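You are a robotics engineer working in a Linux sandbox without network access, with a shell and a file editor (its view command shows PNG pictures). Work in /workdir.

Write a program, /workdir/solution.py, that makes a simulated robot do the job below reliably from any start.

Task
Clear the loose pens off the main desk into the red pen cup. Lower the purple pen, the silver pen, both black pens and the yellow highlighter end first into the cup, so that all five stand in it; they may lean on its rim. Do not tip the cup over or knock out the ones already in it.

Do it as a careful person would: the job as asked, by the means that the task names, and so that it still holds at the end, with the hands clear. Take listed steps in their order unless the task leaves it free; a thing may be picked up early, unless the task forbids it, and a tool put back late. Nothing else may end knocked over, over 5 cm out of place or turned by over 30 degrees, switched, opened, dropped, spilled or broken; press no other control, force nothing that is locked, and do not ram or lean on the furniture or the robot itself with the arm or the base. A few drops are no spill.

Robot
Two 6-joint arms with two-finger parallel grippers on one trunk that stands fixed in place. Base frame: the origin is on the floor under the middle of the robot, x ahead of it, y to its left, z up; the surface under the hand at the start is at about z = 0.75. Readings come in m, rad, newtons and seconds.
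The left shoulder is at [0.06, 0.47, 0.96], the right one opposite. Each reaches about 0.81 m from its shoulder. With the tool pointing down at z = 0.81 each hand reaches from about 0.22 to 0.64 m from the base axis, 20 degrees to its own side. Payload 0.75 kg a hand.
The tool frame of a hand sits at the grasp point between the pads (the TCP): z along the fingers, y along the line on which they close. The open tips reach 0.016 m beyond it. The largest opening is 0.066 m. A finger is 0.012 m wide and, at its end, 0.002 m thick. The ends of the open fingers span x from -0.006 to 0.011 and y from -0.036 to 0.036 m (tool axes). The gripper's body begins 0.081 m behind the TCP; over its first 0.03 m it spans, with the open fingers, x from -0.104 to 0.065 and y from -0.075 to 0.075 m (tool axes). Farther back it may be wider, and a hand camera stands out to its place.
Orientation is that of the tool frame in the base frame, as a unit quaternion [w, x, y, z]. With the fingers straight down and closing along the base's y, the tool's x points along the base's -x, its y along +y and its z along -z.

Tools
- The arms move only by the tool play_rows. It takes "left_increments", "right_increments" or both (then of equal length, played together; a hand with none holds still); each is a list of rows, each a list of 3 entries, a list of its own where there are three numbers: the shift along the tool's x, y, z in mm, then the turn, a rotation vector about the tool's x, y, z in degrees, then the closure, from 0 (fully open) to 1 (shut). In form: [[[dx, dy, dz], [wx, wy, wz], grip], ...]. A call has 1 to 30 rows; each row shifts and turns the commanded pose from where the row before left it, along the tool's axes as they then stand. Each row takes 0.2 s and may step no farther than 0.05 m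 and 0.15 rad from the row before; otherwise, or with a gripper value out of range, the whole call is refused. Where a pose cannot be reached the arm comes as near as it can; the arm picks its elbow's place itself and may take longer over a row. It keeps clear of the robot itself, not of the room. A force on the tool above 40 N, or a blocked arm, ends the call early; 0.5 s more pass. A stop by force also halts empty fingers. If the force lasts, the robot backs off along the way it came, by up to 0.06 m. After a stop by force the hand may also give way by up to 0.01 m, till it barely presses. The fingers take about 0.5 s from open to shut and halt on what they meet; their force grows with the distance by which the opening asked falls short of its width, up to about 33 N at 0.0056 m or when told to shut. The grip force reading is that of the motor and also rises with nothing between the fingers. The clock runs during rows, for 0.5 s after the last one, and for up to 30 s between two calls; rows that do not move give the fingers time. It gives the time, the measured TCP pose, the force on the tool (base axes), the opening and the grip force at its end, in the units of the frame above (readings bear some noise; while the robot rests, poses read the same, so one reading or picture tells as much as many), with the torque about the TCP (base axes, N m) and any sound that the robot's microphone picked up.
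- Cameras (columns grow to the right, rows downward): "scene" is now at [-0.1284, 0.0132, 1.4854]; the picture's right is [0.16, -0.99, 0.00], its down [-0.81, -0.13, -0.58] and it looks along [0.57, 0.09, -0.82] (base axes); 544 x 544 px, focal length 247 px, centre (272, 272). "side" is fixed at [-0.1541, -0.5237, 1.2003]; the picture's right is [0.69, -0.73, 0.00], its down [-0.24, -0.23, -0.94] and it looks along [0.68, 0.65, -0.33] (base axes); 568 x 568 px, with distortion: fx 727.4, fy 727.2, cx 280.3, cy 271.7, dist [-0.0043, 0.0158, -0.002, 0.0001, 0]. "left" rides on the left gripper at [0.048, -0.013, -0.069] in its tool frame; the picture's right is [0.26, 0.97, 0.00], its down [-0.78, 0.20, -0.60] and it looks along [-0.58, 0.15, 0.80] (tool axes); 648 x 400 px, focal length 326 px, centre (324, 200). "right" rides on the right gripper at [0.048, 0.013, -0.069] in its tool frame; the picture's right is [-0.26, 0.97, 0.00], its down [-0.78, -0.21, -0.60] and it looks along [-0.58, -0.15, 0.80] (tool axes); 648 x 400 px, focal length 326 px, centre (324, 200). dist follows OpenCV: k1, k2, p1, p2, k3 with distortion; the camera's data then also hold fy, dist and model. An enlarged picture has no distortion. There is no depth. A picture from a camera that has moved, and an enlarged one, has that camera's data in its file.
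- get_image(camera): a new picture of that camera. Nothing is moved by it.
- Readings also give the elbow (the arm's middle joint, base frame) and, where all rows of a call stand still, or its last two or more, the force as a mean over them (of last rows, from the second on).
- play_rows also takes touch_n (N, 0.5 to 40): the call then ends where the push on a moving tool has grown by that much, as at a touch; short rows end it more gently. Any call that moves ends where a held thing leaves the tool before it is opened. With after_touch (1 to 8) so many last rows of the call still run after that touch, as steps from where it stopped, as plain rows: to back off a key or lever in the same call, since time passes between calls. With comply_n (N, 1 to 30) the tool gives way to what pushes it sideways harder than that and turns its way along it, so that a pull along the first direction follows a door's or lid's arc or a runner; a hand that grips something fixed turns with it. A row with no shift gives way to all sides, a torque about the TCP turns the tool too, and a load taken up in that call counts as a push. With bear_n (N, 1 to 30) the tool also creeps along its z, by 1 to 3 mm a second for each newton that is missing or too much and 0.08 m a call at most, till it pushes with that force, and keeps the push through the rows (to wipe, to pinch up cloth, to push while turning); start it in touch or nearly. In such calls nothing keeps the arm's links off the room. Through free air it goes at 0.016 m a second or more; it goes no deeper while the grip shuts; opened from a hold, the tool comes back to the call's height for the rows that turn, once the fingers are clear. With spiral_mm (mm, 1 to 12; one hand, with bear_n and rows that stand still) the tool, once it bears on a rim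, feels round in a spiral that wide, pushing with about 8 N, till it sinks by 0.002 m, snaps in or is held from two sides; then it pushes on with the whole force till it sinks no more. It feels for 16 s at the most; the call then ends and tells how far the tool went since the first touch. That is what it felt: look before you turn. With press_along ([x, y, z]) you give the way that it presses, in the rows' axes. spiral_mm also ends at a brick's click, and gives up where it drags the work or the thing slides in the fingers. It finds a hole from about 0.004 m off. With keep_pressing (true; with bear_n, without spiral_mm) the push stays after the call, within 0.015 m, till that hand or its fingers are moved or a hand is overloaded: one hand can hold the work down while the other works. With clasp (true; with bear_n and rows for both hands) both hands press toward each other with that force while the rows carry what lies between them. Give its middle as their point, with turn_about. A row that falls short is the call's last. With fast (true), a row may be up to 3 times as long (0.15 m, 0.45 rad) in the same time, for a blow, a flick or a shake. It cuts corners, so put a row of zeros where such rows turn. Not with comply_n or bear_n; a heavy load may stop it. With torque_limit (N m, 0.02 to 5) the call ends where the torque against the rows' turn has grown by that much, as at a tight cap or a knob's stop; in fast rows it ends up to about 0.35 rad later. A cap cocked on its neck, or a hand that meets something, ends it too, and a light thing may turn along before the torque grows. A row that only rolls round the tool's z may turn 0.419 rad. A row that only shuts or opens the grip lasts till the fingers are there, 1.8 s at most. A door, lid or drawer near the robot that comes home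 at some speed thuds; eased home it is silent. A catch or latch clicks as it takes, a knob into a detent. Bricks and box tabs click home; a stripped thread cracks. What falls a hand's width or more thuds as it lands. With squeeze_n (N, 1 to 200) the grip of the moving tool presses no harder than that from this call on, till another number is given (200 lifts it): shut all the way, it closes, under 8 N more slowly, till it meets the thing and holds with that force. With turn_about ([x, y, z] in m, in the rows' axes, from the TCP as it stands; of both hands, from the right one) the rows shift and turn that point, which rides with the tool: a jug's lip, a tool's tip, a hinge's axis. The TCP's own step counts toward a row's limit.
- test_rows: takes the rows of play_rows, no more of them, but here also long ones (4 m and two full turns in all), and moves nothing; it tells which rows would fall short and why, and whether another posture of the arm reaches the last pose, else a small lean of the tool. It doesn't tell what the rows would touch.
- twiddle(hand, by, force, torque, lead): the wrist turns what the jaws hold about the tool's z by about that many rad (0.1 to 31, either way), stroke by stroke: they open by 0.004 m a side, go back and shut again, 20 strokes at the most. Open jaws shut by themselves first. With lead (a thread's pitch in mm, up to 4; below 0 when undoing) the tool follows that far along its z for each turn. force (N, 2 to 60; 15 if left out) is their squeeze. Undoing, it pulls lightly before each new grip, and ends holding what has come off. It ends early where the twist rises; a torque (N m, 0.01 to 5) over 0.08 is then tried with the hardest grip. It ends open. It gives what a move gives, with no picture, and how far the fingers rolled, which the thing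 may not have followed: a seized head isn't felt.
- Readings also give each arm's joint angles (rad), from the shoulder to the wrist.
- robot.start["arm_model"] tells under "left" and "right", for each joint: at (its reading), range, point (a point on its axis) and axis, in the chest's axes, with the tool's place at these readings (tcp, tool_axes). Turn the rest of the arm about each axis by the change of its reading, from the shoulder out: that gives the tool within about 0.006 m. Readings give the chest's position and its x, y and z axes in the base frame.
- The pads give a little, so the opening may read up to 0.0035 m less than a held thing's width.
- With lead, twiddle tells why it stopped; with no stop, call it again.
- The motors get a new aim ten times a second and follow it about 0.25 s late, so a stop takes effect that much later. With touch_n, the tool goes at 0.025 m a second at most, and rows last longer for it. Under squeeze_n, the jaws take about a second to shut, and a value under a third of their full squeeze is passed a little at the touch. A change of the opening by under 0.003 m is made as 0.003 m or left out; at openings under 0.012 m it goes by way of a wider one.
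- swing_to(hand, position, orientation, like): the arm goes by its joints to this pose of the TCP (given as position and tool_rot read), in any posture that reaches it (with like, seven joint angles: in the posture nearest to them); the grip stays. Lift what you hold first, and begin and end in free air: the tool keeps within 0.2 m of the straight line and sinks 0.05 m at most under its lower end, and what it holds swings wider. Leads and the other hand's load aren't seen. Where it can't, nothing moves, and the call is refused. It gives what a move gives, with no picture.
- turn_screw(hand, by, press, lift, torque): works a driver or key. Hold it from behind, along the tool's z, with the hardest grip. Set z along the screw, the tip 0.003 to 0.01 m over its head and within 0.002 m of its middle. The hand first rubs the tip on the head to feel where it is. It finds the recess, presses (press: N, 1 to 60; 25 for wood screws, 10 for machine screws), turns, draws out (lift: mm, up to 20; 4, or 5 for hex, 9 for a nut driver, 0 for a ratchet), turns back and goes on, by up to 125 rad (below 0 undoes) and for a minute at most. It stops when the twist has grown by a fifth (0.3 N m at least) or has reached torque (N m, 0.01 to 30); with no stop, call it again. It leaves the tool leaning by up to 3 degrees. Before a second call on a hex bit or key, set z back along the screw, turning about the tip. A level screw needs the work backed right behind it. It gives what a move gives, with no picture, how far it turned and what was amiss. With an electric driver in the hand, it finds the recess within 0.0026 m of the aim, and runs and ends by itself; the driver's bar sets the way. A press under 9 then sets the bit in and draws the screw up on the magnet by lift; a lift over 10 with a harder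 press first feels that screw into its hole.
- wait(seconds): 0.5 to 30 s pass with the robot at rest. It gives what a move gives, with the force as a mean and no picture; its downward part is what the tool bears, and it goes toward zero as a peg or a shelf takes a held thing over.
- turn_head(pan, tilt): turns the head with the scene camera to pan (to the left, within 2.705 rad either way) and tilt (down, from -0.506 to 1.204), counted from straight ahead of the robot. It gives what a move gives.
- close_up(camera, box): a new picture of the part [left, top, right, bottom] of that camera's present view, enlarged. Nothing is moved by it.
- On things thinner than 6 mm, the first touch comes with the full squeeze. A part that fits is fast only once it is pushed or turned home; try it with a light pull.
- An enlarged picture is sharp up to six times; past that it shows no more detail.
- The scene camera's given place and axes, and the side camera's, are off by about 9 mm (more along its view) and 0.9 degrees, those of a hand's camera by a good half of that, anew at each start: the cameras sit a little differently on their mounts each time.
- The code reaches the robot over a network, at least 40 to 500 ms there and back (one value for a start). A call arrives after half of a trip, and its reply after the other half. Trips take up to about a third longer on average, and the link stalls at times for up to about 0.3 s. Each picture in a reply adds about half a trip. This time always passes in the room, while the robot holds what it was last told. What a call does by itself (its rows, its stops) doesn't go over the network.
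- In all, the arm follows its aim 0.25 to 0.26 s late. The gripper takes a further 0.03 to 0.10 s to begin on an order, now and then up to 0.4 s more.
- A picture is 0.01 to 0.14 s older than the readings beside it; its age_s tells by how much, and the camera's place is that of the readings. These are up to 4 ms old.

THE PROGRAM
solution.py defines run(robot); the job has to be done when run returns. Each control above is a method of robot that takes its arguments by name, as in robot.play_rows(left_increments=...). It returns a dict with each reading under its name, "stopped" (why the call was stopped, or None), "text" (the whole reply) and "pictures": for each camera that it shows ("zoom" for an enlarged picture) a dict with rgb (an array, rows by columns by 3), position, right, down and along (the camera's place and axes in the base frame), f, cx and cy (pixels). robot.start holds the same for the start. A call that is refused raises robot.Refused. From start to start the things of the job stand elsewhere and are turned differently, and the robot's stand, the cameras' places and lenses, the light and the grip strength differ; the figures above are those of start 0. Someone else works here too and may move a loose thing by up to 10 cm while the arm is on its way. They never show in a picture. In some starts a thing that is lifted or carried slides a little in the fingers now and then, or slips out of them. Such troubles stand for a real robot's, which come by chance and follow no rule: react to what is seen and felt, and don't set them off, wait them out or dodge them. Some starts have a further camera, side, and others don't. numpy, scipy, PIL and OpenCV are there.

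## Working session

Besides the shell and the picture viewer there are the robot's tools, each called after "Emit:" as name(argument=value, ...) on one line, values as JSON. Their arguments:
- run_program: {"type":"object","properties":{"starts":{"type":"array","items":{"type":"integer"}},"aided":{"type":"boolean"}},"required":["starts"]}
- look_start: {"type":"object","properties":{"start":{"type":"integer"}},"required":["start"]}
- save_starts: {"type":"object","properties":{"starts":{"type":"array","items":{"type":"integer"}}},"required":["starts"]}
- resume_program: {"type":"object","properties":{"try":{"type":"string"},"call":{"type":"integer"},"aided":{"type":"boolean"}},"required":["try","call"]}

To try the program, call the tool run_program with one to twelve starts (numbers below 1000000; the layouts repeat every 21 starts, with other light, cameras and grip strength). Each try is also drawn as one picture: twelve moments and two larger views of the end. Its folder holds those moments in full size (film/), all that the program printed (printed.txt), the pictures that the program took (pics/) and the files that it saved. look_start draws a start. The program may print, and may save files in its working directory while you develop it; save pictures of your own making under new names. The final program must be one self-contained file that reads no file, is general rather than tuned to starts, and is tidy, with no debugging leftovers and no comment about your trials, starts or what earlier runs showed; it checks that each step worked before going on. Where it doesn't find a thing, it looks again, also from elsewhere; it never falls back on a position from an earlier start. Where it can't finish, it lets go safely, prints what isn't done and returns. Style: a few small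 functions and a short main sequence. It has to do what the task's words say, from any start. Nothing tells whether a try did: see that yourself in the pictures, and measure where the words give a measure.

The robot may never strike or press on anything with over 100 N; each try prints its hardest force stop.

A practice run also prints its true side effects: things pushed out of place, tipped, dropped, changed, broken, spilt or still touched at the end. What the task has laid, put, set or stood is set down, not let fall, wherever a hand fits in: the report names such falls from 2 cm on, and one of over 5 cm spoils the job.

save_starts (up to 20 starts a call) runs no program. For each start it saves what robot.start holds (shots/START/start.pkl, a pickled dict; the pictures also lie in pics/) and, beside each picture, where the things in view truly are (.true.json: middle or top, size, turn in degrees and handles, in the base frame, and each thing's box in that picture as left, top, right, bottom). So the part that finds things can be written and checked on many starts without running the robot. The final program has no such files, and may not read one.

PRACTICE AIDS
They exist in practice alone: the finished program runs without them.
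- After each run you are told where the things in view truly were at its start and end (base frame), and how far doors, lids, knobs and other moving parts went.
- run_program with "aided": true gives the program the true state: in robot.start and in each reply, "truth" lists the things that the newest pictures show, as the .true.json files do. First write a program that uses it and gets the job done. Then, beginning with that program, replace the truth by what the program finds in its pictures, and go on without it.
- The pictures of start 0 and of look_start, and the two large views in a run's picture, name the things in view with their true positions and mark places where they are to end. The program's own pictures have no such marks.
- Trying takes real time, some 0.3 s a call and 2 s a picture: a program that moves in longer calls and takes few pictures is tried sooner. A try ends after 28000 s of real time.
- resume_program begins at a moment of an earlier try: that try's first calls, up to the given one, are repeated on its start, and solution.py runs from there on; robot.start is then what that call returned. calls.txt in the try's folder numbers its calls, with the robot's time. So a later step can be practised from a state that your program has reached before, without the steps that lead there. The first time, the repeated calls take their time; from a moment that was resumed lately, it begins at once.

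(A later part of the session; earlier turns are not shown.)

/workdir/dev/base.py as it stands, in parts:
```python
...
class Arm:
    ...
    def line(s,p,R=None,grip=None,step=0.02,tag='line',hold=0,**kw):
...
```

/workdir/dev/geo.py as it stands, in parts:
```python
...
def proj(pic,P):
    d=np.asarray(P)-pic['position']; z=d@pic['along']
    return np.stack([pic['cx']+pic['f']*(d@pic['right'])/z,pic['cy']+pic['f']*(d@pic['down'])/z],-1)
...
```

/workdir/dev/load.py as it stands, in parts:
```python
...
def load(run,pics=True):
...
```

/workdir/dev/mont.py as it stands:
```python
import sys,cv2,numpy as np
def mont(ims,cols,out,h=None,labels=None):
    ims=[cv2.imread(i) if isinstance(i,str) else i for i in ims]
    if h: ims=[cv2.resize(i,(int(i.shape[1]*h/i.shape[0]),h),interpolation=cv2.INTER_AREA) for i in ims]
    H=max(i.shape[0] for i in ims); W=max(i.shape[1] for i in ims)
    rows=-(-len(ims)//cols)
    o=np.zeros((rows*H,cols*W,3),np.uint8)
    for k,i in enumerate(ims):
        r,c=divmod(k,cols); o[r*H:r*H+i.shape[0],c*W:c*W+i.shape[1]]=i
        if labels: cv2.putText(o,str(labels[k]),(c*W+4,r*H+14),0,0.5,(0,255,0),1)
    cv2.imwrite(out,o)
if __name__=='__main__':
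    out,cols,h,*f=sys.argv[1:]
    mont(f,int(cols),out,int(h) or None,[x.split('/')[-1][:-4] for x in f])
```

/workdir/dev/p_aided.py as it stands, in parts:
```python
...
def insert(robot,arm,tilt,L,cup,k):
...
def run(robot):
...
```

View /workdir/v/a.png

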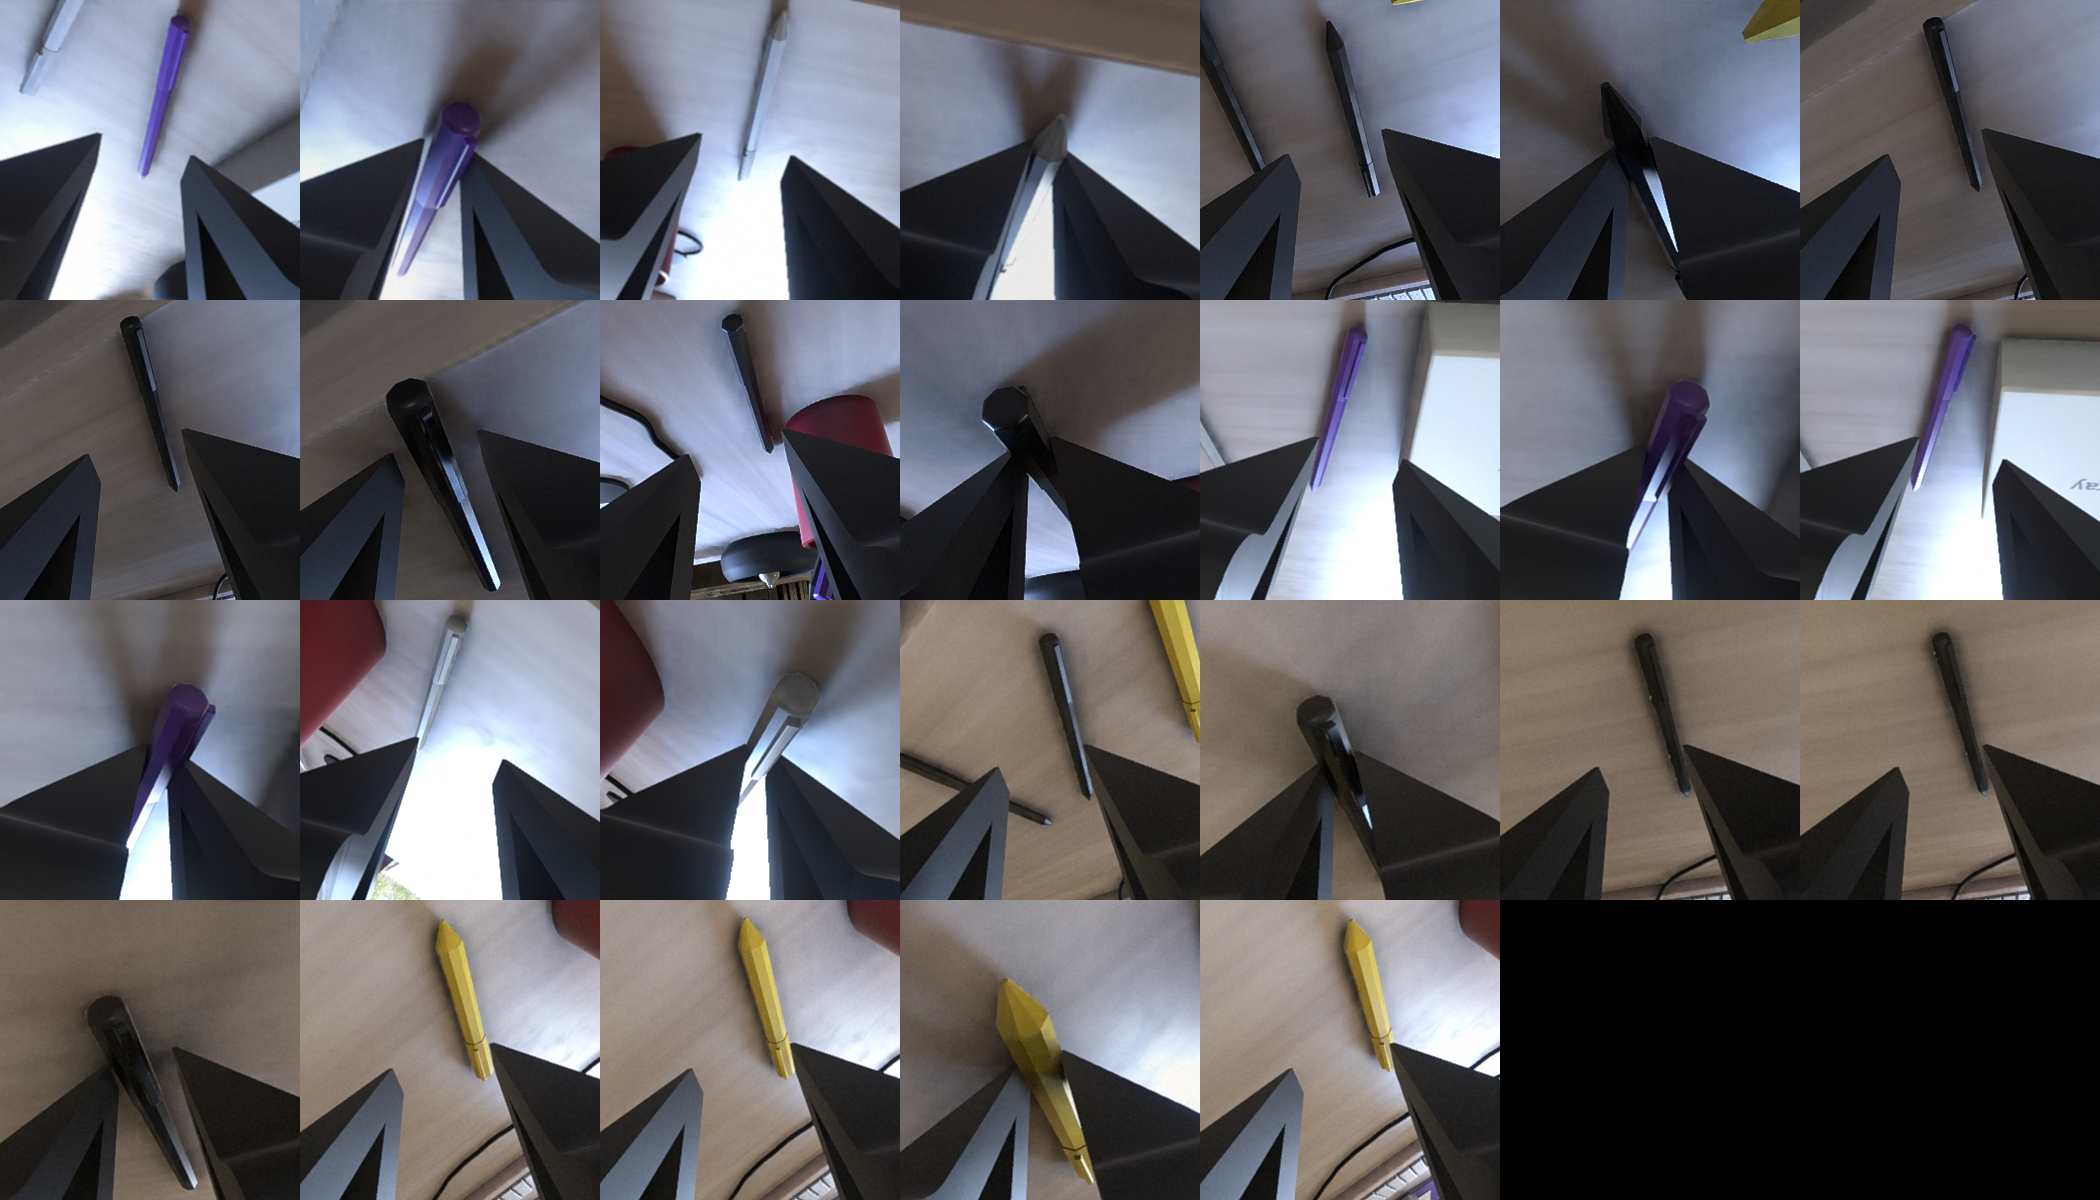

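```bash
cd /workdir; python3 - <<'E'
import pickle,sys,cv2,numpy as np
from scipy.spatial.transform import Rotation as Ro
sys.path.insert(0,'dev')
from mont import mont
np.set_printoptions(precision=4,suppress=True,linewidth=200)
acc={'left':[], 'right':[]}
for s in range(40):
    d=pickle.load(open(f'shots/{s}/start.pkl','rb'))
    for c in acc:
        p=d['pictures'][c]; w,x,y,z=d[c+'_tool_rot']; R=Ro.from_quat([x,y,z,w]).as_matrix()
        if s<5: print(s,c,R.T@(p['position']-d[c+'_position']),R.T@p['along'],R.T@p['right'],p['f'],p['cx'],p['cy'],p.get('dist'),d[c+'_finger_gap'])
        acc[c].append(np.log(p['rgb'].astype(float).mean(2)+5))
ims=[]
for c in acc:
    m=np.median(acc[c],0); m=(m-m.min())/(m.max()-m.min())*255
    ims.append(cv2.cvtColor(m.astype(np.uint8),cv2.COLOR_GRAY2BGR))
mont(ims,2,'v/a.png')
E
```

```text
0 left [ 0.0485 -0.012  -0.069 ] [-0.5787  0.1525  0.8011] [0.2563 0.9665 0.001 ] 325.8 324.0 200.0 None 0.066
0 right [ 0.0478  0.0122 -0.0695] [-0.5793 -0.1527  0.8007] [-0.255   0.9668 -0.0002] 325.8 324.0 200.0 None 0.066
1 left [ 0.0471 -0.013  -0.0692] [-0.5777  0.1524  0.8019] [ 0.2548  0.9669 -0.0002] 325.8 324.0 200.0 None 0.0659
1 right [ 0.048   0.0133 -0.0695] [-0.579  -0.1552  0.8004] [-0.257   0.9664  0.0016] 325.8 324.0 200.0 None 0.0659
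2 left [ 0.0481 -0.0134 -0.0688] [-0.577   0.1526  0.8024] [0.2562 0.9666 0.0004] 325.8 324.0 200.0 None 0.0659
2 right [ 0.0471  0.0129 -0.0699] [-0.5769 -0.1521  0.8024] [-0.2552  0.9669 -0.0002] 325.8 324.0 200.0 None 0.0659
3 left [ 0.0479 -0.0117 -0.0685] [-0.5791  0.154   0.8005] [ 0.2553  0.9668 -0.0013] 325.8 324.0 200.0 None 0.066
3 right [ 0.0485  0.0122 -0.0698] [-0.5788 -0.1523  0.8012] [-0.2559  0.9667 -0.0012] 325.8 324.0 200.0 None 0.066
4 left [ 0.0464 -0.0124 -0.0688] [-0.5774  0.1531  0.802 ] [ 0.256   0.9667 -0.0003] 325.8 324.0 200.0 None 0.066
4 right [ 0.0481  0.0132 -0.0697] [-0.5771 -0.1532  0.8022] [-0.2554  0.9668  0.0007] 325.8 324.0 200.0 None 0.066
```

View /workdir/v/a.png

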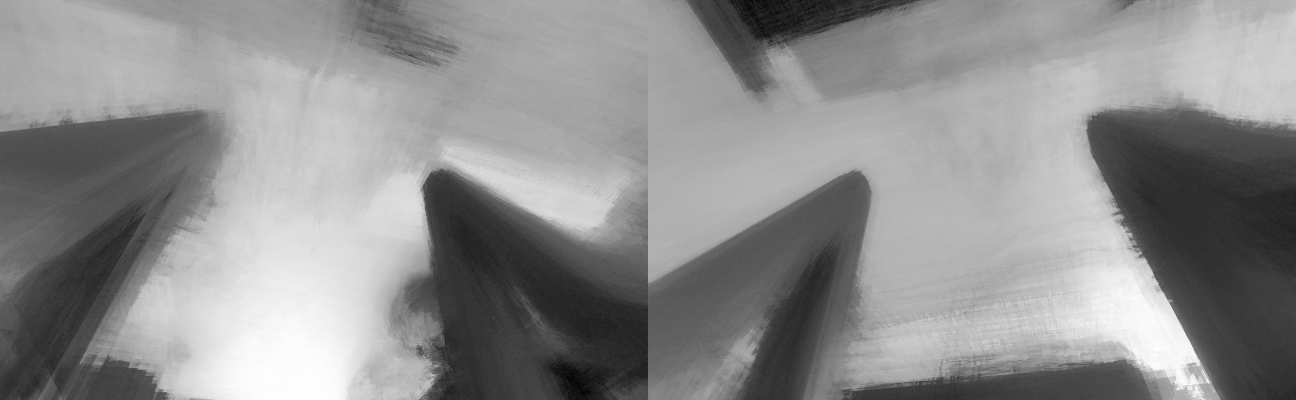

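```bash
cd /workdir; cat > dev/t_finger.py <<'E'
import pickle,sys,cv2,numpy as np
from scipy.spatial.transform import Rotation as Ro
sys.path.insert(0,'/workdir/dev')
from mont import mont; from load import load; from geo import proj
np.set_printoptions(precision=4,suppress=True,linewidth=200)
def toolcam(hand,p):
    s=1 if hand=='left' else -1
    along=np.array([-0.578,0.153*s,0.8016]); right=np.array([0.2557*s,0.9668,0]); 
    return dict(position=np.array([0.048,-0.0127*s,-0.069]),along=along,right=right,down=np.cross(along,right),f=p['f'],cx=p['cx'],cy=p['cy'],rgb=p['rgb'])
data=[]
for s in range(40):
    d=pickle.load(open(f'shots/{s}/start.pkl','rb'))
    for c in('left','right'): data.append((f's{s}',c,0.066,toolcam(c,d['pictures'][c])))
rd=[]
for run in('runs/007_start0','runs/007_start3'):
    log=load(run)
    for i,(name,kw,r,n) in enumerate(log):
        if n.get('tag')=='hover0.045':
            c=kw['camera']; rd.append((run[-1],c,log[i-1][2][c+'_finger_gap'],toolcam(c,r['pictures'][c])))
if __name__=='__main__':
    ims=[]
    for nm,c,g,p in [data[0],data[3]]+[rd[0],rd[2],rd[7],rd[10]]:
        im=cv2.convertScaleAbs(p['rgb'][:,:,::-1].copy(),alpha=1.6)
        for s in(-1,1):
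            pts=np.array([(x,s*(g/2+y),z) for x,y,z in[(0.022,0.02,-0.03),(0.009,0.002,0.016),(0.009,0,0.016),(-0.004,0,0.016),(-0.022,0,-0.03)]])
            cv2.polylines(im,[proj(p,pts).astype(np.int32)],False,(0,255,0),1)
        ims.append(im); print(nm,c,g)
    mont(ims,2,'v/a.png')
E
python3 dev/t_finger.py
```

```text
s0 left 0.066
s1 right 0.066
0 left 0.0261
0 right 0.0261
3 left 0.0258
3 right 0.0258
```

View /workdir/v/a.png

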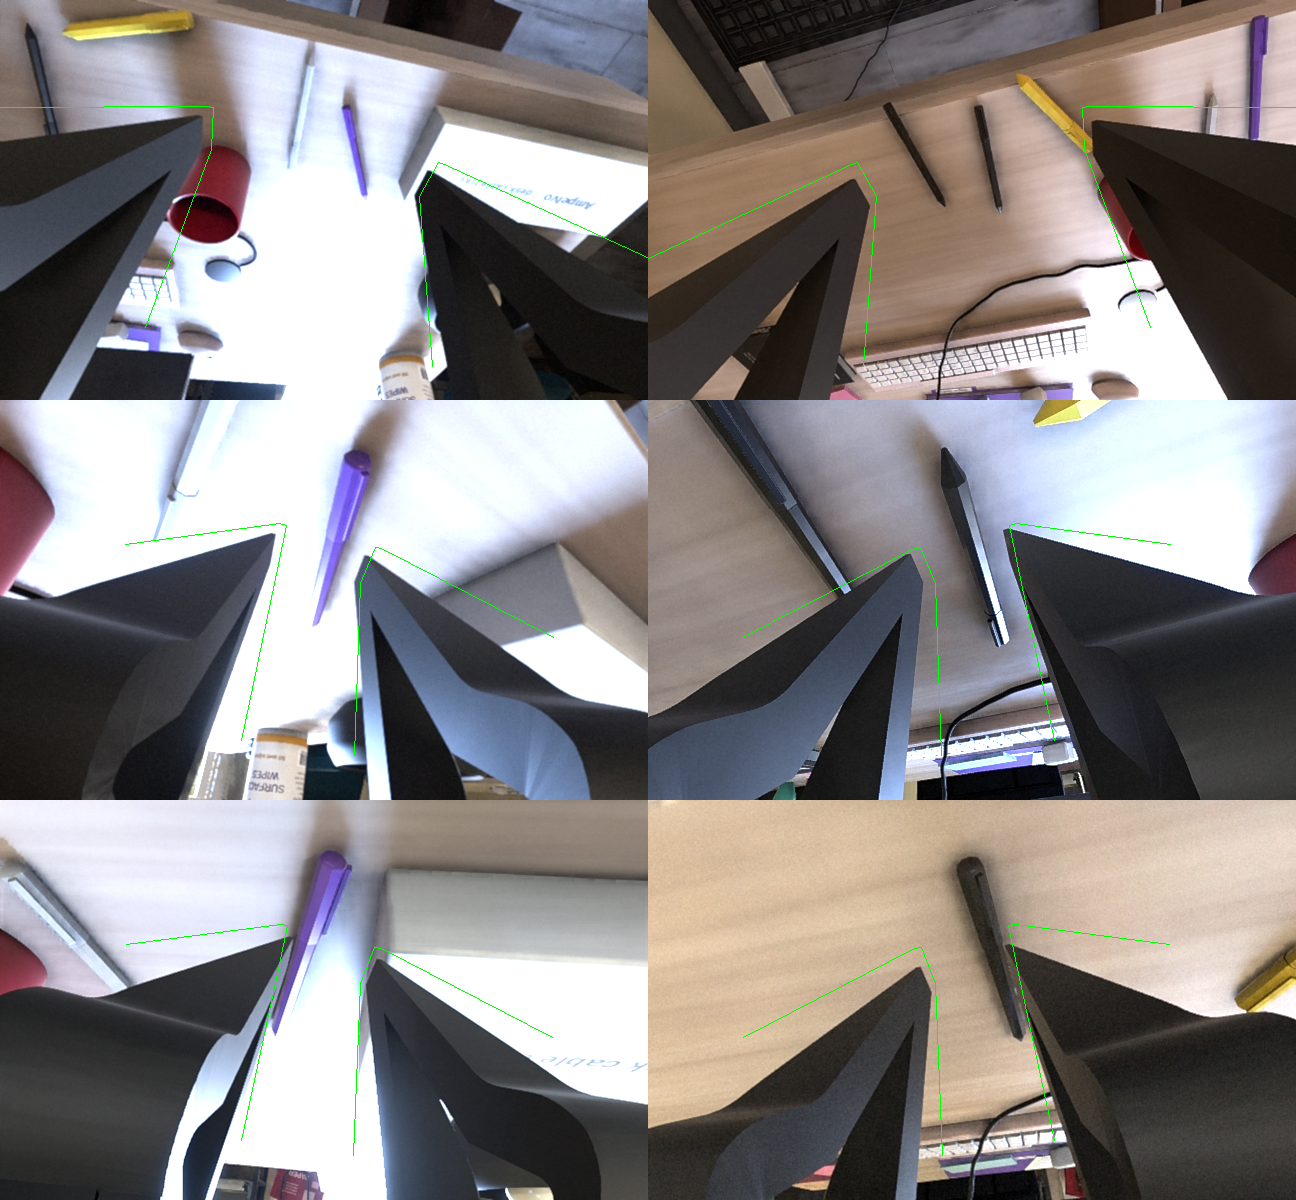

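```bash
cd /workdir; cat > dev/t_finger2.py <<'E'
from t_finger import *
from scipy import ndimage,optimize
def edges(g,m):
    ax,bx,by,dx,dy=m; out=[]
    for s in(-1,1):
        P=np.array([(bx,by,-0.02),(ax,0.0015,0.016),(-ax,0,0.016),(dx,dy,-0.02)]); P[:,1]=s*(P[:,1]+g/2)
        out.append(P)
    return out
def score(p,L,g,m,offs):
    tot=0
    for s,P in zip((-1,1),edges(g,m)):
        for a,b in((0,1),(2,3)):
            pts=np.linspace(P[a],P[b],14)[None]-offs[:,None]
            uv=proj(p,pts); t=uv[:,-1]-uv[:,0]; t/=np.linalg.norm(t,axis=1)[:,None]; n=np.stack([t[:,1],-t[:,0]],1)[:,None]*(-s)*2
            f=lambda q:ndimage.map_coordinates(L,[q[...,1]-0.5,q[...,0]-0.5],order=1,mode='nearest')
            tot=tot+np.clip(f(uv+n)-f(uv-n),-0.3,0.8).mean(1)
    return tot/4
G=np.stack(np.meshgrid(*[np.arange(-8,8.1,1)*1e-3]*3,indexing='ij'),-1).reshape(-1,3)
m=np.array([0.006,0.012,0.018,-0.014,0.002])
D=data+rd
Ls=[cv2.GaussianBlur(np.log(p['rgb'].astype(np.float32).mean(2)+5),(0,0),1) for _,_,_,p in D]
for it in range(3):
    offs=[];sc=[]
    for (nm,c,g,p),L in zip(D,Ls):
        s=score(p,L,g,m,G); offs.append(G[s.argmax()]); sc.append(s.max())
    offs=np.array(offs); sc=np.array(sc); ok=sc>0.45
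    print(it,m,'ok',ok.sum(),'mean',offs[ok].mean(0)*1e3,'sd',offs[ok].std(0)*1e3,'max',np.abs(offs[ok]).max(0)*1e3,np.median(sc))
    f=lambda v:-np.mean([score(p,L,g,np.r_[0.006,v*1e-3],o[None])[0] for (nm,c,g,p),L,o,k in zip(D,Ls,offs,ok) if k])
    r=optimize.minimize(f,m[1:]*1e3,method='Nelder-Mead',options=dict(maxfev=120,initial_simplex=m[1:]*1e3+np.r_[np.zeros((1,4)),np.eye(4)*1.5])); m=np.r_[0.006,r.x*1e-3]
for (nm,c,g,p),o,s in list(zip(D,offs,sc))[80:]: print(nm,c,o*1e3,round(s,2))
for k in(0,1,6,7): print(D[k][0],D[k][1],offs[k]*1e3,sc[k])
E
cd dev; ln -sf ../shots shots; ln -sf ../runs runs; cd ..; PYTHONPATH=dev python3 dev/t_finger2.py
```

```text
Traceback (most recent call last):
  File "/workdir/dev/t_finger2.py", line 1, in <module>
    from t_finger import *
  File "/workdir/dev/t_finger.py", line 1, in <module>
    import pickle,sys,cv2,numpy as np
ModuleNotFoundError: No module named 'cv2'
```

```bash
cd /workdir; rm dev/shots dev/runs; echo $PYTHONPATH; python3 dev/t_finger2.py
```

```text
0 [ 0.006  0.012  0.018 -0.014  0.002] ok 80 mean [-2.3    0.275  1.1  ] sd [3.1121 2.4646 4.8286] max [8. 7. 8.] 0.54544884
1 [ 0.006   0.0123  0.0179 -0.0164  0.0029] ok 85 mean [-2.3176  0.2     0.9882] sd [3.3893 2.5428 4.5954] max [8. 7. 8.] 0.5643625
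2 [ 0.006   0.0124  0.0181 -0.0167  0.003 ] ok 85 mean [-2.2941  0.2235  1.1882] sd [3.4053 2.5408 4.3992] max [8. 7. 8.] 0.5701854
0 left [-3.  3.  7.] 0.68
0 left [-1.  2.  2.] 0.67
0 right [-6.  1.  8.] 0.59
0 right [-6.  1.  8.] 0.6
0 right [-6.  1.  8.] 0.6
0 right [-6.  1.  8.] 0.52
3 left [-3. -1.  7.] 0.69
3 left [-3. -1.  7.] 0.72
3 left [ 0. -2.  0.] 0.75
3 right [0. 1. 6.] 0.54
3 right [0. 1. 7.] 0.69
3 right [0. 1. 7.] 0.69
3 right [ 4.  2. -3.] 0.57
3 right [ 5.  2. -5.] 0.58
3 right [ 4.  2. -3.] 0.55
s0 left [-2.  2.  5.] 0.5608242
s0 right [-4.  1.  3.] 0.5578293
s3 left [ 0. -2.  0.] 0.54538244
s3 right [2. 2. 2.] 0.6280948
```

```bash
cd /workdir; cat >> dev/t_finger2.py <<'E'
sh=[]
for (nm,c,g,p),o,k in zip(D[:80],offs,ok):
    if not k: continue
    v=np.array([0.006,0,0.016])-o-p['position']; P=p['position']+v*(0.085/v[2]); sh.append((P[0]-0.006,P[1]))
sh=np.array(sh)*1e3; print('apparent fingertip shift mean',sh.mean(0),'sd',sh.std(0),'max',np.abs(sh-sh.mean(0)).max(0)); print(np.sort(sh[:,1]).round(1))
E
python3 dev/t_finger2.py | tail -3
```

```text
apparent fingertip shift mean [ 2.2033 -0.0463] sd [3.1637 2.7389] max [7.7628 7.1126]
[-6.2 -5.3 -4.8 -4.8 -4.2 -4.  -3.7 -3.2 -3.1 -2.9 -2.8 -2.8 -2.5 -2.5 -2.4 -2.3 -2.  -1.6 -1.5 -1.5 -1.3 -1.3 -1.2 -1.2 -1.1 -0.9 -0.9 -0.7 -0.7 -0.6 -0.6 -0.3 -0.2 -0.2 -0.   0.   0.1  0.1  0.2
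  0.3  0.3  0.3  0.4  0.6  0.6  0.7  0.7  1.   1.   1.1  1.1  1.3  1.4  1.6  1.7  2.   2.   2.4  2.4  2.8  2.8  2.9  3.   3.2  4.4  4.6  5.2  5.5  7.   7.1]
```

```bash
cd /workdir; cat > dev/p_arm.py <<'E'
"""Lower the loose pens on the desk, one by one and end first, into the red cup."""
from dataclasses import dataclass, replace
from itertools import product

import cv2
import numpy as np
from scipy import ndimage, optimize
from scipy.spatial.transform import Rotation

# The job. Lengths are in metres and angles in radians.
ORDER = ["purple", "silver", "black", "black", "yellow"]
PEN_SIZE = {"purple": (0.14, 0.009), "silver": (0.14, 0.009), "black": (0.14, 0.009), "yellow": (0.12, 0.013)}
DESK = 0.75
CUP_RADIUS, CUP_HEIGHT, CUP_FLOOR = 0.0375, 0.09, 0.003

# The robot.
AHEAD, LEFT, UP = np.eye(3)
SIDE = {"left": 1, "right": -1}
SHOULDER = {"left": np.array([0.06, 0.47, 0.96]), "right": np.array([0.06, -0.47, 0.96])}
MIRROR = {"left": np.array([-1.0, 1, 1, -1, 1, -1]), "right": np.ones(6)}
UPPER_ARM, FOREARM, HAND, CRANK = 0.3059, 0.3, 0.1997, 0.1974
JOINT_MIN = np.array([-3.0, -1.75, 0.40, -3.0, -1.78, -3.0])
JOINT_MAX = np.array([3.0, 1.19, 3.05, 3.0, 2.14, 3.0])
MAX_OPENING = 0.066
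FINGERTIP = np.array([0.008, 0.0, 0.016])
# One finger, from its tip back: near x, far x, thickness and z, in the tool frame.
FINGER = np.array([[-0.004, 0.008, 0.002, 0.016], [-0.009, 0.011, 0.008, 0.003], [-0.012, 0.013, 0.014, -0.01],
                   [-0.015, 0.015, 0.018, -0.02], [-0.02, 0.02, 0.023, -0.035], [-0.028, 0.028, 0.027, -0.052]])


class Trouble(Exception):
    """A step did not work out as planned."""


# ---------------------------------------------------------------- geometry

def unit(v):
    return np.asarray(v, float) / np.linalg.norm(v)


def heading(angle):
    return np.array([np.cos(angle), np.sin(angle), 0.0])


def bearing(v):
    return np.arctan2(v[1], v[0])


def turn(rotvec):
    return Rotation.from_rotvec(rotvec).as_matrix()


def turn_y(a):
    return np.array([[np.cos(a), 0, np.sin(a)], [0, 1, 0], [-np.sin(a), 0, np.cos(a)]])


def turn_z(a):
    return np.array([[np.cos(a), -np.sin(a), 0], [np.sin(a), np.cos(a), 0], [0, 0, 1]])


def frame(first, second):
    """Right-handed axes: one exactly along first, the next as near to second as can be."""
    third = unit(np.cross(first, second))
    return np.column_stack([first, np.cross(third, first), third])


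def fingers_down(direction, tilt, roll=0.0):
    """Tool rotation that straddles a level direction, with the fingertips leading along it by tilt."""
    return turn(direction * roll) @ turn_z(bearing(direction)) @ turn_y(np.pi - tilt)


def forward(hand, joints):
    """Tool position and rotation for six joint angles."""
    a = joints * MIRROR[hand]
    elbow = SHOULDER[hand] + (turn_z(a[0]) @ turn_y(a[1] + CRANK))[:, 2] * UPPER_ARM
    forearm = turn_z(a[0]) @ turn_y(a[1] + a[2])
    rot = forearm @ turn_z(a[3]) @ turn_y(a[4]) @ turn_z(a[5])
    return elbow + forearm[:, 2] * FOREARM + rot[:, 2] * HAND, rot


def inverse(hand, pos, rot):
    """The posture with the wrist bent downward that reaches a tool pose, or None."""
    wrist = pos - rot[:, 2] * HAND - SHOULDER[hand]
    cos_bend = (wrist @ wrist - UPPER_ARM ** 2 - FOREARM ** 2) / (2 * UPPER_ARM * FOREARM)
    if abs(cos_bend) >= 1:
        return None
    bend = np.arccos(cos_bend)
    pitch = (np.arctan2(np.hypot(*wrist[:2]), wrist[2])
             - np.arctan2(FOREARM * np.sin(bend), UPPER_ARM + FOREARM * cos_bend))
    m = (turn_z(bearing(wrist)) @ turn_y(pitch + bend)).T @ rot
    joints = MIRROR[hand] * [bearing(wrist), pitch - CRANK, bend + CRANK, np.arctan2(m[1, 2], m[0, 2]),
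                             np.arccos(np.clip(m[2, 2], -1, 1)), np.arctan2(m[2, 1], -m[2, 0])]
    return joints if np.all(joints > JOINT_MIN) and np.all(joints < JOINT_MAX) else None


# ---------------------------------------------------------------- moving

class Arm:
    """One arm, moved in absolute poses, with the sag and friction of its soft joints offset."""

    def __init__(self, robot, hand):
        self.robot, self.hand = robot, hand
        self.closure = 0.0
        self.mount_votes = 0.0
        self._read(robot.start)
        self.command = self.pos, self.rot

    def _read(self, reply):
        w, x, y, z = reply[self.hand + "_tool_rot"]
        self.pos = np.array(reply[self.hand + "_position"])
        self.rot = Rotation.from_quat([x, y, z, w]).as_matrix()
        self.joints = np.delete(reply[self.hand + "_joint angles"], 2)
        self.gap = reply[self.hand + "_finger_gap"]
        if reply.get("stopped"):
            self.command = self.pos, self.rot
            raise Trouble(reply["stopped"])

    def _aim(self, joints, step):
        """The command that brings the joints to these angles while they move by step."""
        outward = heading(joints[0] * MIRROR[self.hand][0])
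        lever = FOREARM * np.sin(joints[1] + joints[2]) + 0.1 * forward(self.hand, joints)[1][:, 2] @ outward
        reach = lever + UPPER_ARM * np.sin(joints[1] + CRANK)
        sag = np.array([0, 0.05 * reach, 0.016 * lever, 0, 0, 0])
        friction = np.array([0.003, 0.038 * abs(reach), 0.025 * abs(lever), 0.003, 0.004, 0.004])
        return joints - sag + friction * np.clip(step / 0.002, -1, 1)

    def _play(self, rows, **options):
        for first in range(0, len(rows), 30):
            self._read(self.robot.play_rows(**{self.hand + "_increments": rows[first:first + 30]}, **options))

    def _rows_to(self, aim):
        pos, rot = forward(self.hand, aim)
        shift = self.command[1].T @ (pos - self.command[0])
        spin = Rotation.from_matrix(self.command[1].T @ rot).as_rotvec()
        parts = int(max(np.linalg.norm(shift) / 0.048, np.linalg.norm(spin) / 0.145)) + 1
        self.command = pos, rot
        return [[(turn(-spin * k / parts) @ shift * 1000 / parts).tolist(),
                 np.degrees(spin / parts).tolist(), self.closure] for k in range(parts)]

    def _still(self, count):
        return [[[0, 0, 0], [0, 0, 0], self.closure]] * count

    def swing(self, pos, rot):
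        """Go to a pose through free air, by the robot's own joint move."""
        joints = inverse(self.hand, pos, rot)
        if joints is None:
            raise Trouble("out of reach")
        aim = self._aim(joints, np.zeros(6))
        pos, rot = forward(self.hand, aim)
        x, y, z, w = Rotation.from_matrix(rot).as_quat().tolist()
        try:
            reply = self.robot.swing_to(hand=self.hand, position=pos.tolist(), orientation=[w, x, y, z],
                                        like=np.insert(aim, 2, 0.0).tolist())
        except self.robot.Refused as refusal:
            raise Trouble(refusal)
        self.command = pos, rot
        self._read(reply)

    def move(self, pos, rot=None, step=0.02):
        """Go to a pose along a straight line, by about step a row."""
        spin = np.zeros(3) if rot is None else Rotation.from_matrix(self.rot.T @ rot).as_rotvec()
        count = int(max(np.linalg.norm(pos - self.pos) / step, np.linalg.norm(spin) / 0.1)) + 1
        path = [self.joints]
        for s in np.arange(1, count + 1) / count:
            joints = inverse(self.hand, self.pos + (pos - self.pos) * s, self.rot @ turn(spin * s))
            if joints is None or np.abs(joints - path[-1]).max() > 1.0:
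                raise Trouble("out of reach")
            path.append(joints)
        steps = np.diff(path, axis=0) * count
        aims = [self._aim(joints, step) for joints, step in zip(path, [steps[0], *steps])]
        self._play([row for aim in aims for row in self._rows_to(aim)] + self._still(2))

    def press(self, direction, distance):
        """Creep along a direction until the tool bears lightly on something; tells how far it went."""
        before = self.pos
        self._play(self._still(min(int(distance / 0.0032) + 3, 30)), bear_n=2,
                   press_along=(self.command[1].T @ direction).tolist())
        travel = (self.pos - before) @ direction
        self.command = self.command[0] + direction * travel, self.command[1]
        return travel

    def grip(self, opening):
        self.closure = float(1 - opening / MAX_OPENING)
        self._play(self._still(3))


E
cat > dev/p_plan.py <<'E'
# ---------------------------------------------------------------- planning

STUB = {"purple": 0.021, "silver": 0.021, "black": 0.021, "yellow": 0.018}
FINGER_ROOM = 0.017
HOVER = 0.08
CARRY_HEIGHT = DESK + 0.19
STANDBY = 0.15


@dataclass
class Pen:
    kind: str
    centre: np.ndarray
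    axis: np.ndarray

    @property
    def length(self):
        return PEN_SIZE[self.kind][0]

    @property
    def width(self):
        return PEN_SIZE[self.kind][1]

    def point(self, share):
        """A point on the axis: 0 is the end to be held, 1 the end that goes in first."""
        return self.centre + np.multiply.outer(np.asarray(share) - 0.5, self.axis) * self.length

    def moved(self, pos, rot):
        return Pen(self.kind, pos + rot @ self.centre, rot @ self.axis)


@dataclass
class Scene:
    cup: np.ndarray
    pens: list
    clutter: np.ndarray


@dataclass
class Grasp:
    hand: str
    pen: Pen
    tilt: float
    roll: float

    def pose(self):
        """The tool pose with the fingertips on the desk, either side of the pen near its end."""
        rot = fingers_down(self.pen.axis, self.tilt, self.roll)
        spot = self.pen.point(STUB[self.pen.kind] / self.pen.length) - UP * self.pen.width / 2
        return spot - rot @ FINGERTIP, rot

    def held(self):
        """The pen in the tool frame."""
        pos, rot = self.pose()
        return self.pen.moved(-rot.T @ pos, rot.T)


def hand_outline(opening):
    """Points on the fingers, their rail and the camera mounts, in the tool frame."""
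    fingers = [(x, side * (opening / 2 + thick), z) for *xs, thick, z in FINGER for x in xs for side in (-1, 1)]
    rail = list(product((-0.02, 0.02), np.linspace(-0.075, 0.075, 7), [-0.075]))
    mounts = [(x, y, z) for y in (-0.026, 0.026) for x, z in
              ((0.04, -0.07), (0.065, -0.07), (0.065, -0.095), (-0.06, -0.09), (-0.104, -0.09), (-0.13, -0.12))]
    return np.array(fingers + rail + mounts)


def crowding(points, spots, radius, height, margin):
    """By how much the points come closer than margin to upright columns that stand on the spots."""
    if not len(spots):
        return 0.0
    out = np.linalg.norm(points[:, None, :2] - np.asarray(spots)[:, :2], axis=2).min(axis=1) - radius
    over = points[:, 2] - DESK - height
    clearance = np.where((out > 0) & (over > 0), np.hypot(out, over), np.maximum(out, over))
    return max(0.0, margin - clearance.min())


def awkwardness(hand, poses):
    """A cost that grows toward the limits of the arm; infinite if it cannot pass through the poses."""
    path = [inverse(hand, pos, rot) for pos, rot in poses]
    if any(joints is None for joints in path) or np.abs(np.diff(path, axis=0)).max() > 1.5:
        return np.inf
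    room = np.minimum(path - JOINT_MIN, JOINT_MAX - path).min(axis=0)
    straight_wrist = np.maximum(0.5 - np.array(path)[:, 4], 0).max()
    return 8 * np.maximum([0, 0.1, 0.25, 0.9, 0.2, 0.3] - room, 0).sum() + 8 * straight_wrist


def plan_insertion(hand, held, foot):
    """Cost and tool rotation for standing a held pen on foot, its top leaning away from the robot."""
    options = []
    for angle, lean in product(np.radians(np.arange(25, 80, 10)), np.radians([12, 6, 0, -8])):
        down = -UP * np.cos(lean) - AHEAD * np.sin(lean)
        rot = frame(down, heading(-SIDE[hand] * angle)) @ frame(held.axis, UP).T
        poses = [(foot + UP * rise - rot @ held.point(1), rot) for rise in (STANDBY + 0.015, 0.07, -0.015)]
        cost = awkwardness(hand, poses) + abs(angle - np.radians(55)) - 8 * (lean - np.radians(12))
        options.append((cost, rot))
    return min(options, key=lambda option: option[0])


def grasp_cost(grasp, scene):
    pos, rot = grasp.pose()
    hover, high = pos - HOVER * rot[:, 2], pos + UP * (CARRY_HEIGHT - pos[2])
    cost = awkwardness(grasp.hand, [(p, rot) for p in (high, hover, pos, pos + 0.015 * rot[:, 2])])
    if cost == np.inf:
        return cost
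    outline = hand_outline(grasp.pen.width + FINGER_ROOM) @ rot.T
    points = np.vstack([outline + p for p in (pos, pos - 0.025 * rot[:, 2], (pos + hover) / 2, hover, pos + 0.04 * UP)])
    others = [p for pen in scene.pens if np.any(pen.centre != grasp.pen.centre) for p in pen.point(np.linspace(0, 1, 30))]
    return (cost + 4 * abs(grasp.tilt - np.radians(30)) + 6 * abs(grasp.roll)
            + 3 * np.linalg.norm(pos - SHOULDER[grasp.hand])
            + 400 * crowding(points, [scene.cup], CUP_RADIUS, CUP_HEIGHT, 0.02)
            + 200 * crowding(points, [scene.cup + 0.015 * AHEAD], 0.048, 0.135, 0.015)
            + 300 * crowding(points, scene.clutter, 0, 0.045, 0.015)
            + 300 * crowding(points, others, 0.006, 0.011, 0.005))


def plan_grasp(pen, scene):
    """The hand, the end of the pen and the lean of the fingers that leave the most room."""
    options = []
    for hand, way, tilt in product(SIDE, (1, -1), np.radians([10, 20, 30, 38])):
        grasps = [Grasp(hand, replace(pen, axis=way * pen.axis), tilt, roll) for roll in np.radians([0, -7, 7, -13, 13])]
        insertion = plan_insertion(hand, grasps[0].held(), scene.cup)[0]
        options += [(grasp_cost(grasp, scene) + insertion / 2, grasp) for grasp in grasps]
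    cost, grasp = min(options, key=lambda option: option[0])
    if cost == np.inf:
        raise Trouble("neither hand reaches it")
    return grasp


def park_pose(hand, target):
    """Out of the head camera's way, with the hand's own camera on the target."""
    pos = np.array([0.38, 0.34 * SIDE[hand], DESK + 0.29])
    return pos, fingers_down(heading(bearing(target - pos)), np.radians(24))


E
cat > dev/layouts.py <<'E'
import json,numpy as np
def things(s):
    T={}
    for c in('scene','left','right','side'):
        try: j=json.load(open(f'/workdir/shots/{s}/pics/000_{c}.true.json'))['things']
        except FileNotFoundError: continue
        for t in j: T[(t['name'],tuple(t.get('centre',t.get('top',[0]))))]=t
    return list(T.values())
if __name__=='__main__':
    for t in things(0): print({a:b for a,b in t.items() if a!='box'})
    print([len([t for t in things(s) if t['name'] in('pen','highlighter')]) for s in range(40)])
E
python3 dev/layouts.py | cut -c1-200
```

```text
{'name': 'pen', 'centre': [0.49, 0.186, 0.755], 'size': [0.14, 0.011, 0.009], 'yaw': -154.0, 'tilt': 0, 'foot_top_z': [0.75, 0.759]}
{'name': 'red pen cup', 'top': [0.543, 0.026, 0.753], 'size': [0.048, 0.048], 'yaw': 44.0}
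{'name': 'pen', 'centre': [0.45, 0.11, 0.755], 'size': [0.14, 0.011, 0.009], 'yaw': 0.0, 'tilt': 0, 'foot_top_z': [0.75, 0.759]}
{'name': 'pen', 'centre': [0.478, -0.154, 0.755], 'size': [0.14, 0.011, 0.009], 'yaw': -6.0, 'tilt': 0, 'foot_top_z': [0.75, 0.759]}
{'name': 'pen cup', 'centre': [0.543, 0.026, 0.795], 'size': [0.076, 0.074, 0.09], 'yaw': 44.0, 'tilt': 0, 'foot_top_z': [0.75, 0.84]}
{'name': 'pen', 'centre': [0.435, -0.215, 0.755], 'size': [0.14, 0.011, 0.009], 'yaw': 165.0, 'tilt': 0, 'foot_top_z': [0.75, 0.759]}
{'name': 'highlighter', 'centre': [0.392, -0.06, 0.757], 'size': [0.12, 0.015, 0.013], 'yaw': 107.0, 'tilt': 0, 'foot_top_z': [0.75, 0.763]}
{'name': 'cable tray box', 'centre': [0.465, 0.398, 0.771], 'size': [0.295, 0.11, 0.042], 'yaw': -91.0, 'tilt': 0, 'foot_top_z': [0.75, 0.792]}
{'name': 'monitor lead', 'centre': [0.715, -0.157, 0.782], 'corners': [[0.84, -0.328, 0.903], [0.712, 0.077, 0.753], [0.66, 0.055, 0.753], [0.772, -0.3, 0.795]], 'top_z': 0.929}
[5, 5, 5, 5, 5, 5, 5, 5, 5, 5, 5, 5, 5, 5, 5, 5, 5, 5, 5, 5, 5, 5, 5, 5, 5, 5, 5, 5, 5, 5, 5, 5, 5, 5, 5, 5, 5, 5, 5, 5]
```

```bash
cd /workdir; cat > dev/t_plan.py <<'E'
import sys,time; sys.path.insert(0,'/workdir/dev')
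exec(open('/workdir/dev/p_arm.py').read()+open('/workdir/dev/p_plan.py').read())
from layouts import things
np.set_printoptions(precision=3,suppress=True,linewidth=200)
def true_scene(T):
    ps=sorted([t for t in T if t['name']=='pen'],key=lambda t:-t['centre'][1])+[t for t in T if t['name']=='highlighter']
    pens=[Pen(k,np.array(t['centre']),heading(np.radians(t['yaw']))) for k,t in zip(ORDER,ps)]
    cup=np.array([t['centre'] for t in T if t['name']=='pen cup'][0]); cup[2]=DESK
    cl=[]
    for t in T:
        if 'box' in t['name']:
            a=heading(np.radians(t['yaw'])); b=np.cross(UP,a)
            cl=[np.array(t['centre'])+a*u+b*v for u in np.linspace(-.1475,.1475,30) for v in np.linspace(-.055,.055,12)]
    return Scene(cup,pens,np.array(cl))
if __name__=='__main__':
  for s in range(21):
    sc=true_scene(things(s)); out=[]
    while sc.pens:
        pen=sc.pens[0]; t=time.time(); g=plan_grasp(pen,sc); pos,rot=g.pose(); held=g.held()
        foot=sc.cup+[-0.012,0,CUP_FLOOR]; ci,R=plan_insertion(g.hand,held,foot)
        outline=hand_outline(pen.width+FINGER_ROOM); pts=np.vstack([outline@rot.T+p for p in(pos,pos-0.025*rot[:,2],pos-0.08*rot[:,2])])
        c1=0.1-crowding(pts,[sc.cup],CUP_RADIUS,CUP_HEIGHT,0.1); c2=0.1-crowding(pts,sc.clutter,0,0.042,0.1)
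        q0=inverse(g.hand,pos+UP*(CARRY_HEIGHT-pos[2]),rot); q1=inverse(g.hand,foot+UP*STANDBY-R@held.point(1),R)
        P=np.vstack([np.vstack([outline,held.point(np.linspace(0,1,8))])@r.T+p for p,r in(forward(g.hand,q0+(q1-q0)*u) for u in np.linspace(0,0.9,20))])
        c3=0.1-crowding(P,[sc.cup+0.015*AHEAD],0.048,0.135,0.1)
        lean=np.degrees(np.arcsin(-(R@held.axis)[0]))
        out.append(f"{g.hand[0]} t{np.degrees(g.tilt):.0f} r{np.degrees(g.roll):.0f} c{grasp_cost(g,sc):.1f} {c1*1e3:.0f}/{c2*1e3:.0f}/{c3*1e3:.0f} az{np.degrees(bearing(R[:,2])):.0f} l{lean:.0f}")
        sc.pens.pop(0)
    print(s,' | '.join(out),f'{time.time()-t:.1f}s')
E
python3 dev/t_plan.py
```

```text
0 l t30 r0 c1.6 66/57/-5 az-73 l12 | l t30 r0 c1.6 96/88/-3 az-73 l12 | r t30 r0 c1.6 100/100/-2 az73 l12 | r t30 r0 c1.4 100/100/-2 az73 l12 | r t30 r0 c1.6 100/100/8 az73 l12 0.2s
1 l t30 r0 c1.5 100/87/-3 az-73 l12 | l t30 r0 c1.7 53/84/-7 az-73 l12 | r t30 r0 c1.5 100/100/-2 az73 l12 | r t30 r-7 c2.6 100/100/-0 az73 l12 | r t20 r0 c2.8 93/100/1 az70 l12 0.1s
2 l t30 r7 c2.6 50/17/-3 az-73 l12 | l t30 r0 c1.6 85/95/-3 az-73 l12 | r t30 r0 c1.9 99/100/1 az73 l12 | r t30 r0 c1.8 100/100/-0 az73 l12 | r t20 r0 c2.6 59/100/5 az70 l12 0.1s
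3 l t10 r13 c5.5 57/11/-5 az-78 l12 | l t38 r-7 c2.9 23/71/-7 az-75 l12 | r t30 r0 c1.6 42/100/-6 az82 l12 | r t30 r-7 c2.7 100/100/-4 az82 l12 | r t38 r7 c3.0 21/100/-9 az75 l12 0.1s
4 l t20 r0 c2.4 96/20/7 az-80 l12 | l t30 r0 c1.6 28/100/-4 az-82 l12 | r t30 r0 c1.4 82/100/-3 az82 l12 | r t38 r-13 c3.1 100/100/2 az75 l12 | r t30 r-7 c2.6 81/100/-3 az82 l12 0.1s
5 l t30 r0 c1.5 100/36/-3 az-73 l12 | l t30 r0 c1.6 100/89/-4 az-73 l12 | r t30 r-13 c2.9 100/100/0 az73 l12 | r t38 r0 c1.8 100/100/1 az75 l12 | r t30 r0 c1.6 100/100/8 az73 l12 0.1s
6 l t20 r13 c3.9 78/16/-5 az-70 l12 | r t30 r0 c2.0 90/100/-21 az73 l12 | r t10 r0 c2.8 100/100/3 az68 l12 | r t30 r0 c1.3 100/100/6 az73 l12 | r t30 r0 c1.6 99/100/-1 az73 l12 0.1s
7 l t30 r0 c1.9 97/25/-4 az-82 l12 | l t38 r0 c2.2 21/37/-7 az-85 l12 | r t30 r0 c2.1 100/100/4 az82 l12 | r t30 r0 c1.3 100/100/6 az82 l12 | r t10 r0 c3.0 41/100/18 az27 l12 0.1s
8 l t30 r-7 c3.0 28/22/-7 az-73 l12 | l t30 r0 c2.0 77/14/6 az-73 l12 | r t30 r0 c1.5 100/100/5 az82 l12 | r t30 r0 c1.7 99/100/-4 az82 l12 | r t20 r0 c2.5 49/100/-7 az80 l12 0.1s
9 l t20 r0 c2.4 53/22/-2 az-70 l12 | l t30 r0 c1.6 73/100/-4 az-73 l12 | r t38 r0 c2.0 100/100/-3 az75 l12 | r t30 r0 c1.5 100/100/-6 az82 l12 | r t20 r0 c2.4 66/100/-5 az80 l12 0.1s
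10 l t10 r0 c4.1 82/13/8 az-78 l12 | l t30 r0 c1.7 41/53/5 az-82 l12 | r t10 r0 c3.1 72/100/19 az78 l12 | r t38 r-7 c2.8 100/100/0 az75 l12 | r t30 r-7 c2.2 89/100/-1 az73 l12 0.1s
11 l t30 r7 c3.1 100/52/11 az-82 l12 | l t30 r0 c1.6 73/89/-5 az-82 l12 | r t38 r-7 c2.6 100/100/-2 az85 l12 | r t38 r0 c1.8 100/100/0 az85 l12 | r t30 r-7 c2.9 100/100/15 az82 l12 0.1s
12 l t30 r0 c1.6 99/51/-4 az-73 l12 | l t30 r0 c1.8 29/96/-10 az-73 l12 | r t30 r0 c1.5 100/100/2 az62 l12 | r t30 r0 c1.5 100/100/-1 az62 l12 | r t30 r0 c1.9 57/100/-2 az62 l12 0.1s
13 l t30 r7 c2.3 100/18/-5 az-82 l12 | l t30 r0 c1.7 70/58/-8 az-82 l12 | r t38 r-13 c3.2 100/100/-2 az75 l12 | r t38 r0 c1.8 100/100/1 az75 l12 | r t30 r0 c1.6 53/100/-5 az73 l12 0.1s
14 l t30 r0 c2.9 100/70/-4 az-73 l12 | l t30 r0 c1.6 100/80/-3 az-73 l12 | r t30 r0 c1.5 100/100/0 az68 l6 | r t30 r-7 c2.2 100/100/2 az68 l6 | r t30 r0 c1.5 100/100/1 az73 l12 0.1s
15 l t20 r13 c3.8 100/100/19 az-70 l12 | l t30 r0 c1.6 43/100/-6 az-73 l12 | r t30 r0 c1.7 70/100/-4 az82 l12 | r t30 r0 c1.4 100/100/-5 az82 l12 | r t30 r0 c1.7 56/100/-7 az82 l12 0.1s
16 l t30 r0 c1.5 23/46/-3 az-73 l12 | l t38 r-13 c16.4 4/40/-9 az-75 l12 | r t30 r0 c1.5 100/100/-5 az82 l12 | r t30 r-13 c2.8 100/100/-5 az82 l12 | r t30 r0 c1.8 24/100/-9 az82 l12 0.1s
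17 l t30 r0 c1.5 100/39/-2 az-73 l12 | l t30 r0 c1.6 96/39/-5 az-73 l12 | r t38 r0 c1.9 100/100/-2 az75 l12 | r t30 r0 c1.2 100/100/7 az73 l12 | l t30 r0 c1.9 21/100/9 az-73 l12 0.2s
18 l t10 r0 c6.1 68/5/4 az-78 l12 | l t30 r0 c2.0 33/88/-9 az-73 l12 | r t30 r0 c2.2 100/100/-1 az73 l12 | r t20 r0 c2.3 100/100/-2 az70 l12 | r t30 r0 c1.7 89/100/8 az73 l12 0.2s
19 l t30 r-13 c3.1 100/16/5 az-73 l12 | l t30 r0 c1.7 39/23/3 az-73 l12 | r t20 r0 c2.2 100/100/0 az70 l12 | r t20 r0 c2.7 100/100/6 az70 l12 | r t30 r0 c1.8 85/100/-4 az68 l6 0.1s
20 l t30 r7 c2.2 99/57/-5 az-82 l12 | l t30 r0 c1.6 61/86/-4 az-82 l12 | r t38 r0 c1.8 100/100/-1 az85 l12 | r t30 r0 c1.5 100/100/-3 az73 l12 | r t10 r-13 c4.5 75/100/28 az78 l12 0.1s
```

```bash
cd /workdir; cat > dev/t_lay.py <<'E'
from t_plan import *
from mont import mont
ims=[]
for s in range(21):
    sc=true_scene(things(s)); im=np.full((330,480,3),230,np.uint8)
    px=lambda p:(int((0.42-p[1])*600),int((0.80-p[0])*600))
    for c in sc.clutter: cv2.circle(im,px(c),2,(120,120,120),-1)
    cv2.circle(im,px(sc.cup),int(0.0375*600),(0,0,200),-1)
    col={'purple':(200,0,120),'silver':(140,140,140),'black':(0,0,0),'yellow':(0,200,220)}
    for p in sc.pens: cv2.line(im,px(p.point(0)),px(p.point(1)),col[p.kind],5)
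    while sc.pens:
        g=plan_grasp(sc.pens[0],sc); pos,rot=g.pose(); cv2.circle(im,px(pos),4,(0,160,0) if g.hand=='left' else (255,120,0),-1); sc.pens.pop(0)
    ims.append(im)
mont(ims,4,'v/a.png',250,range(21))
E
python3 dev/t_lay.py
```

```text
(no output)
```

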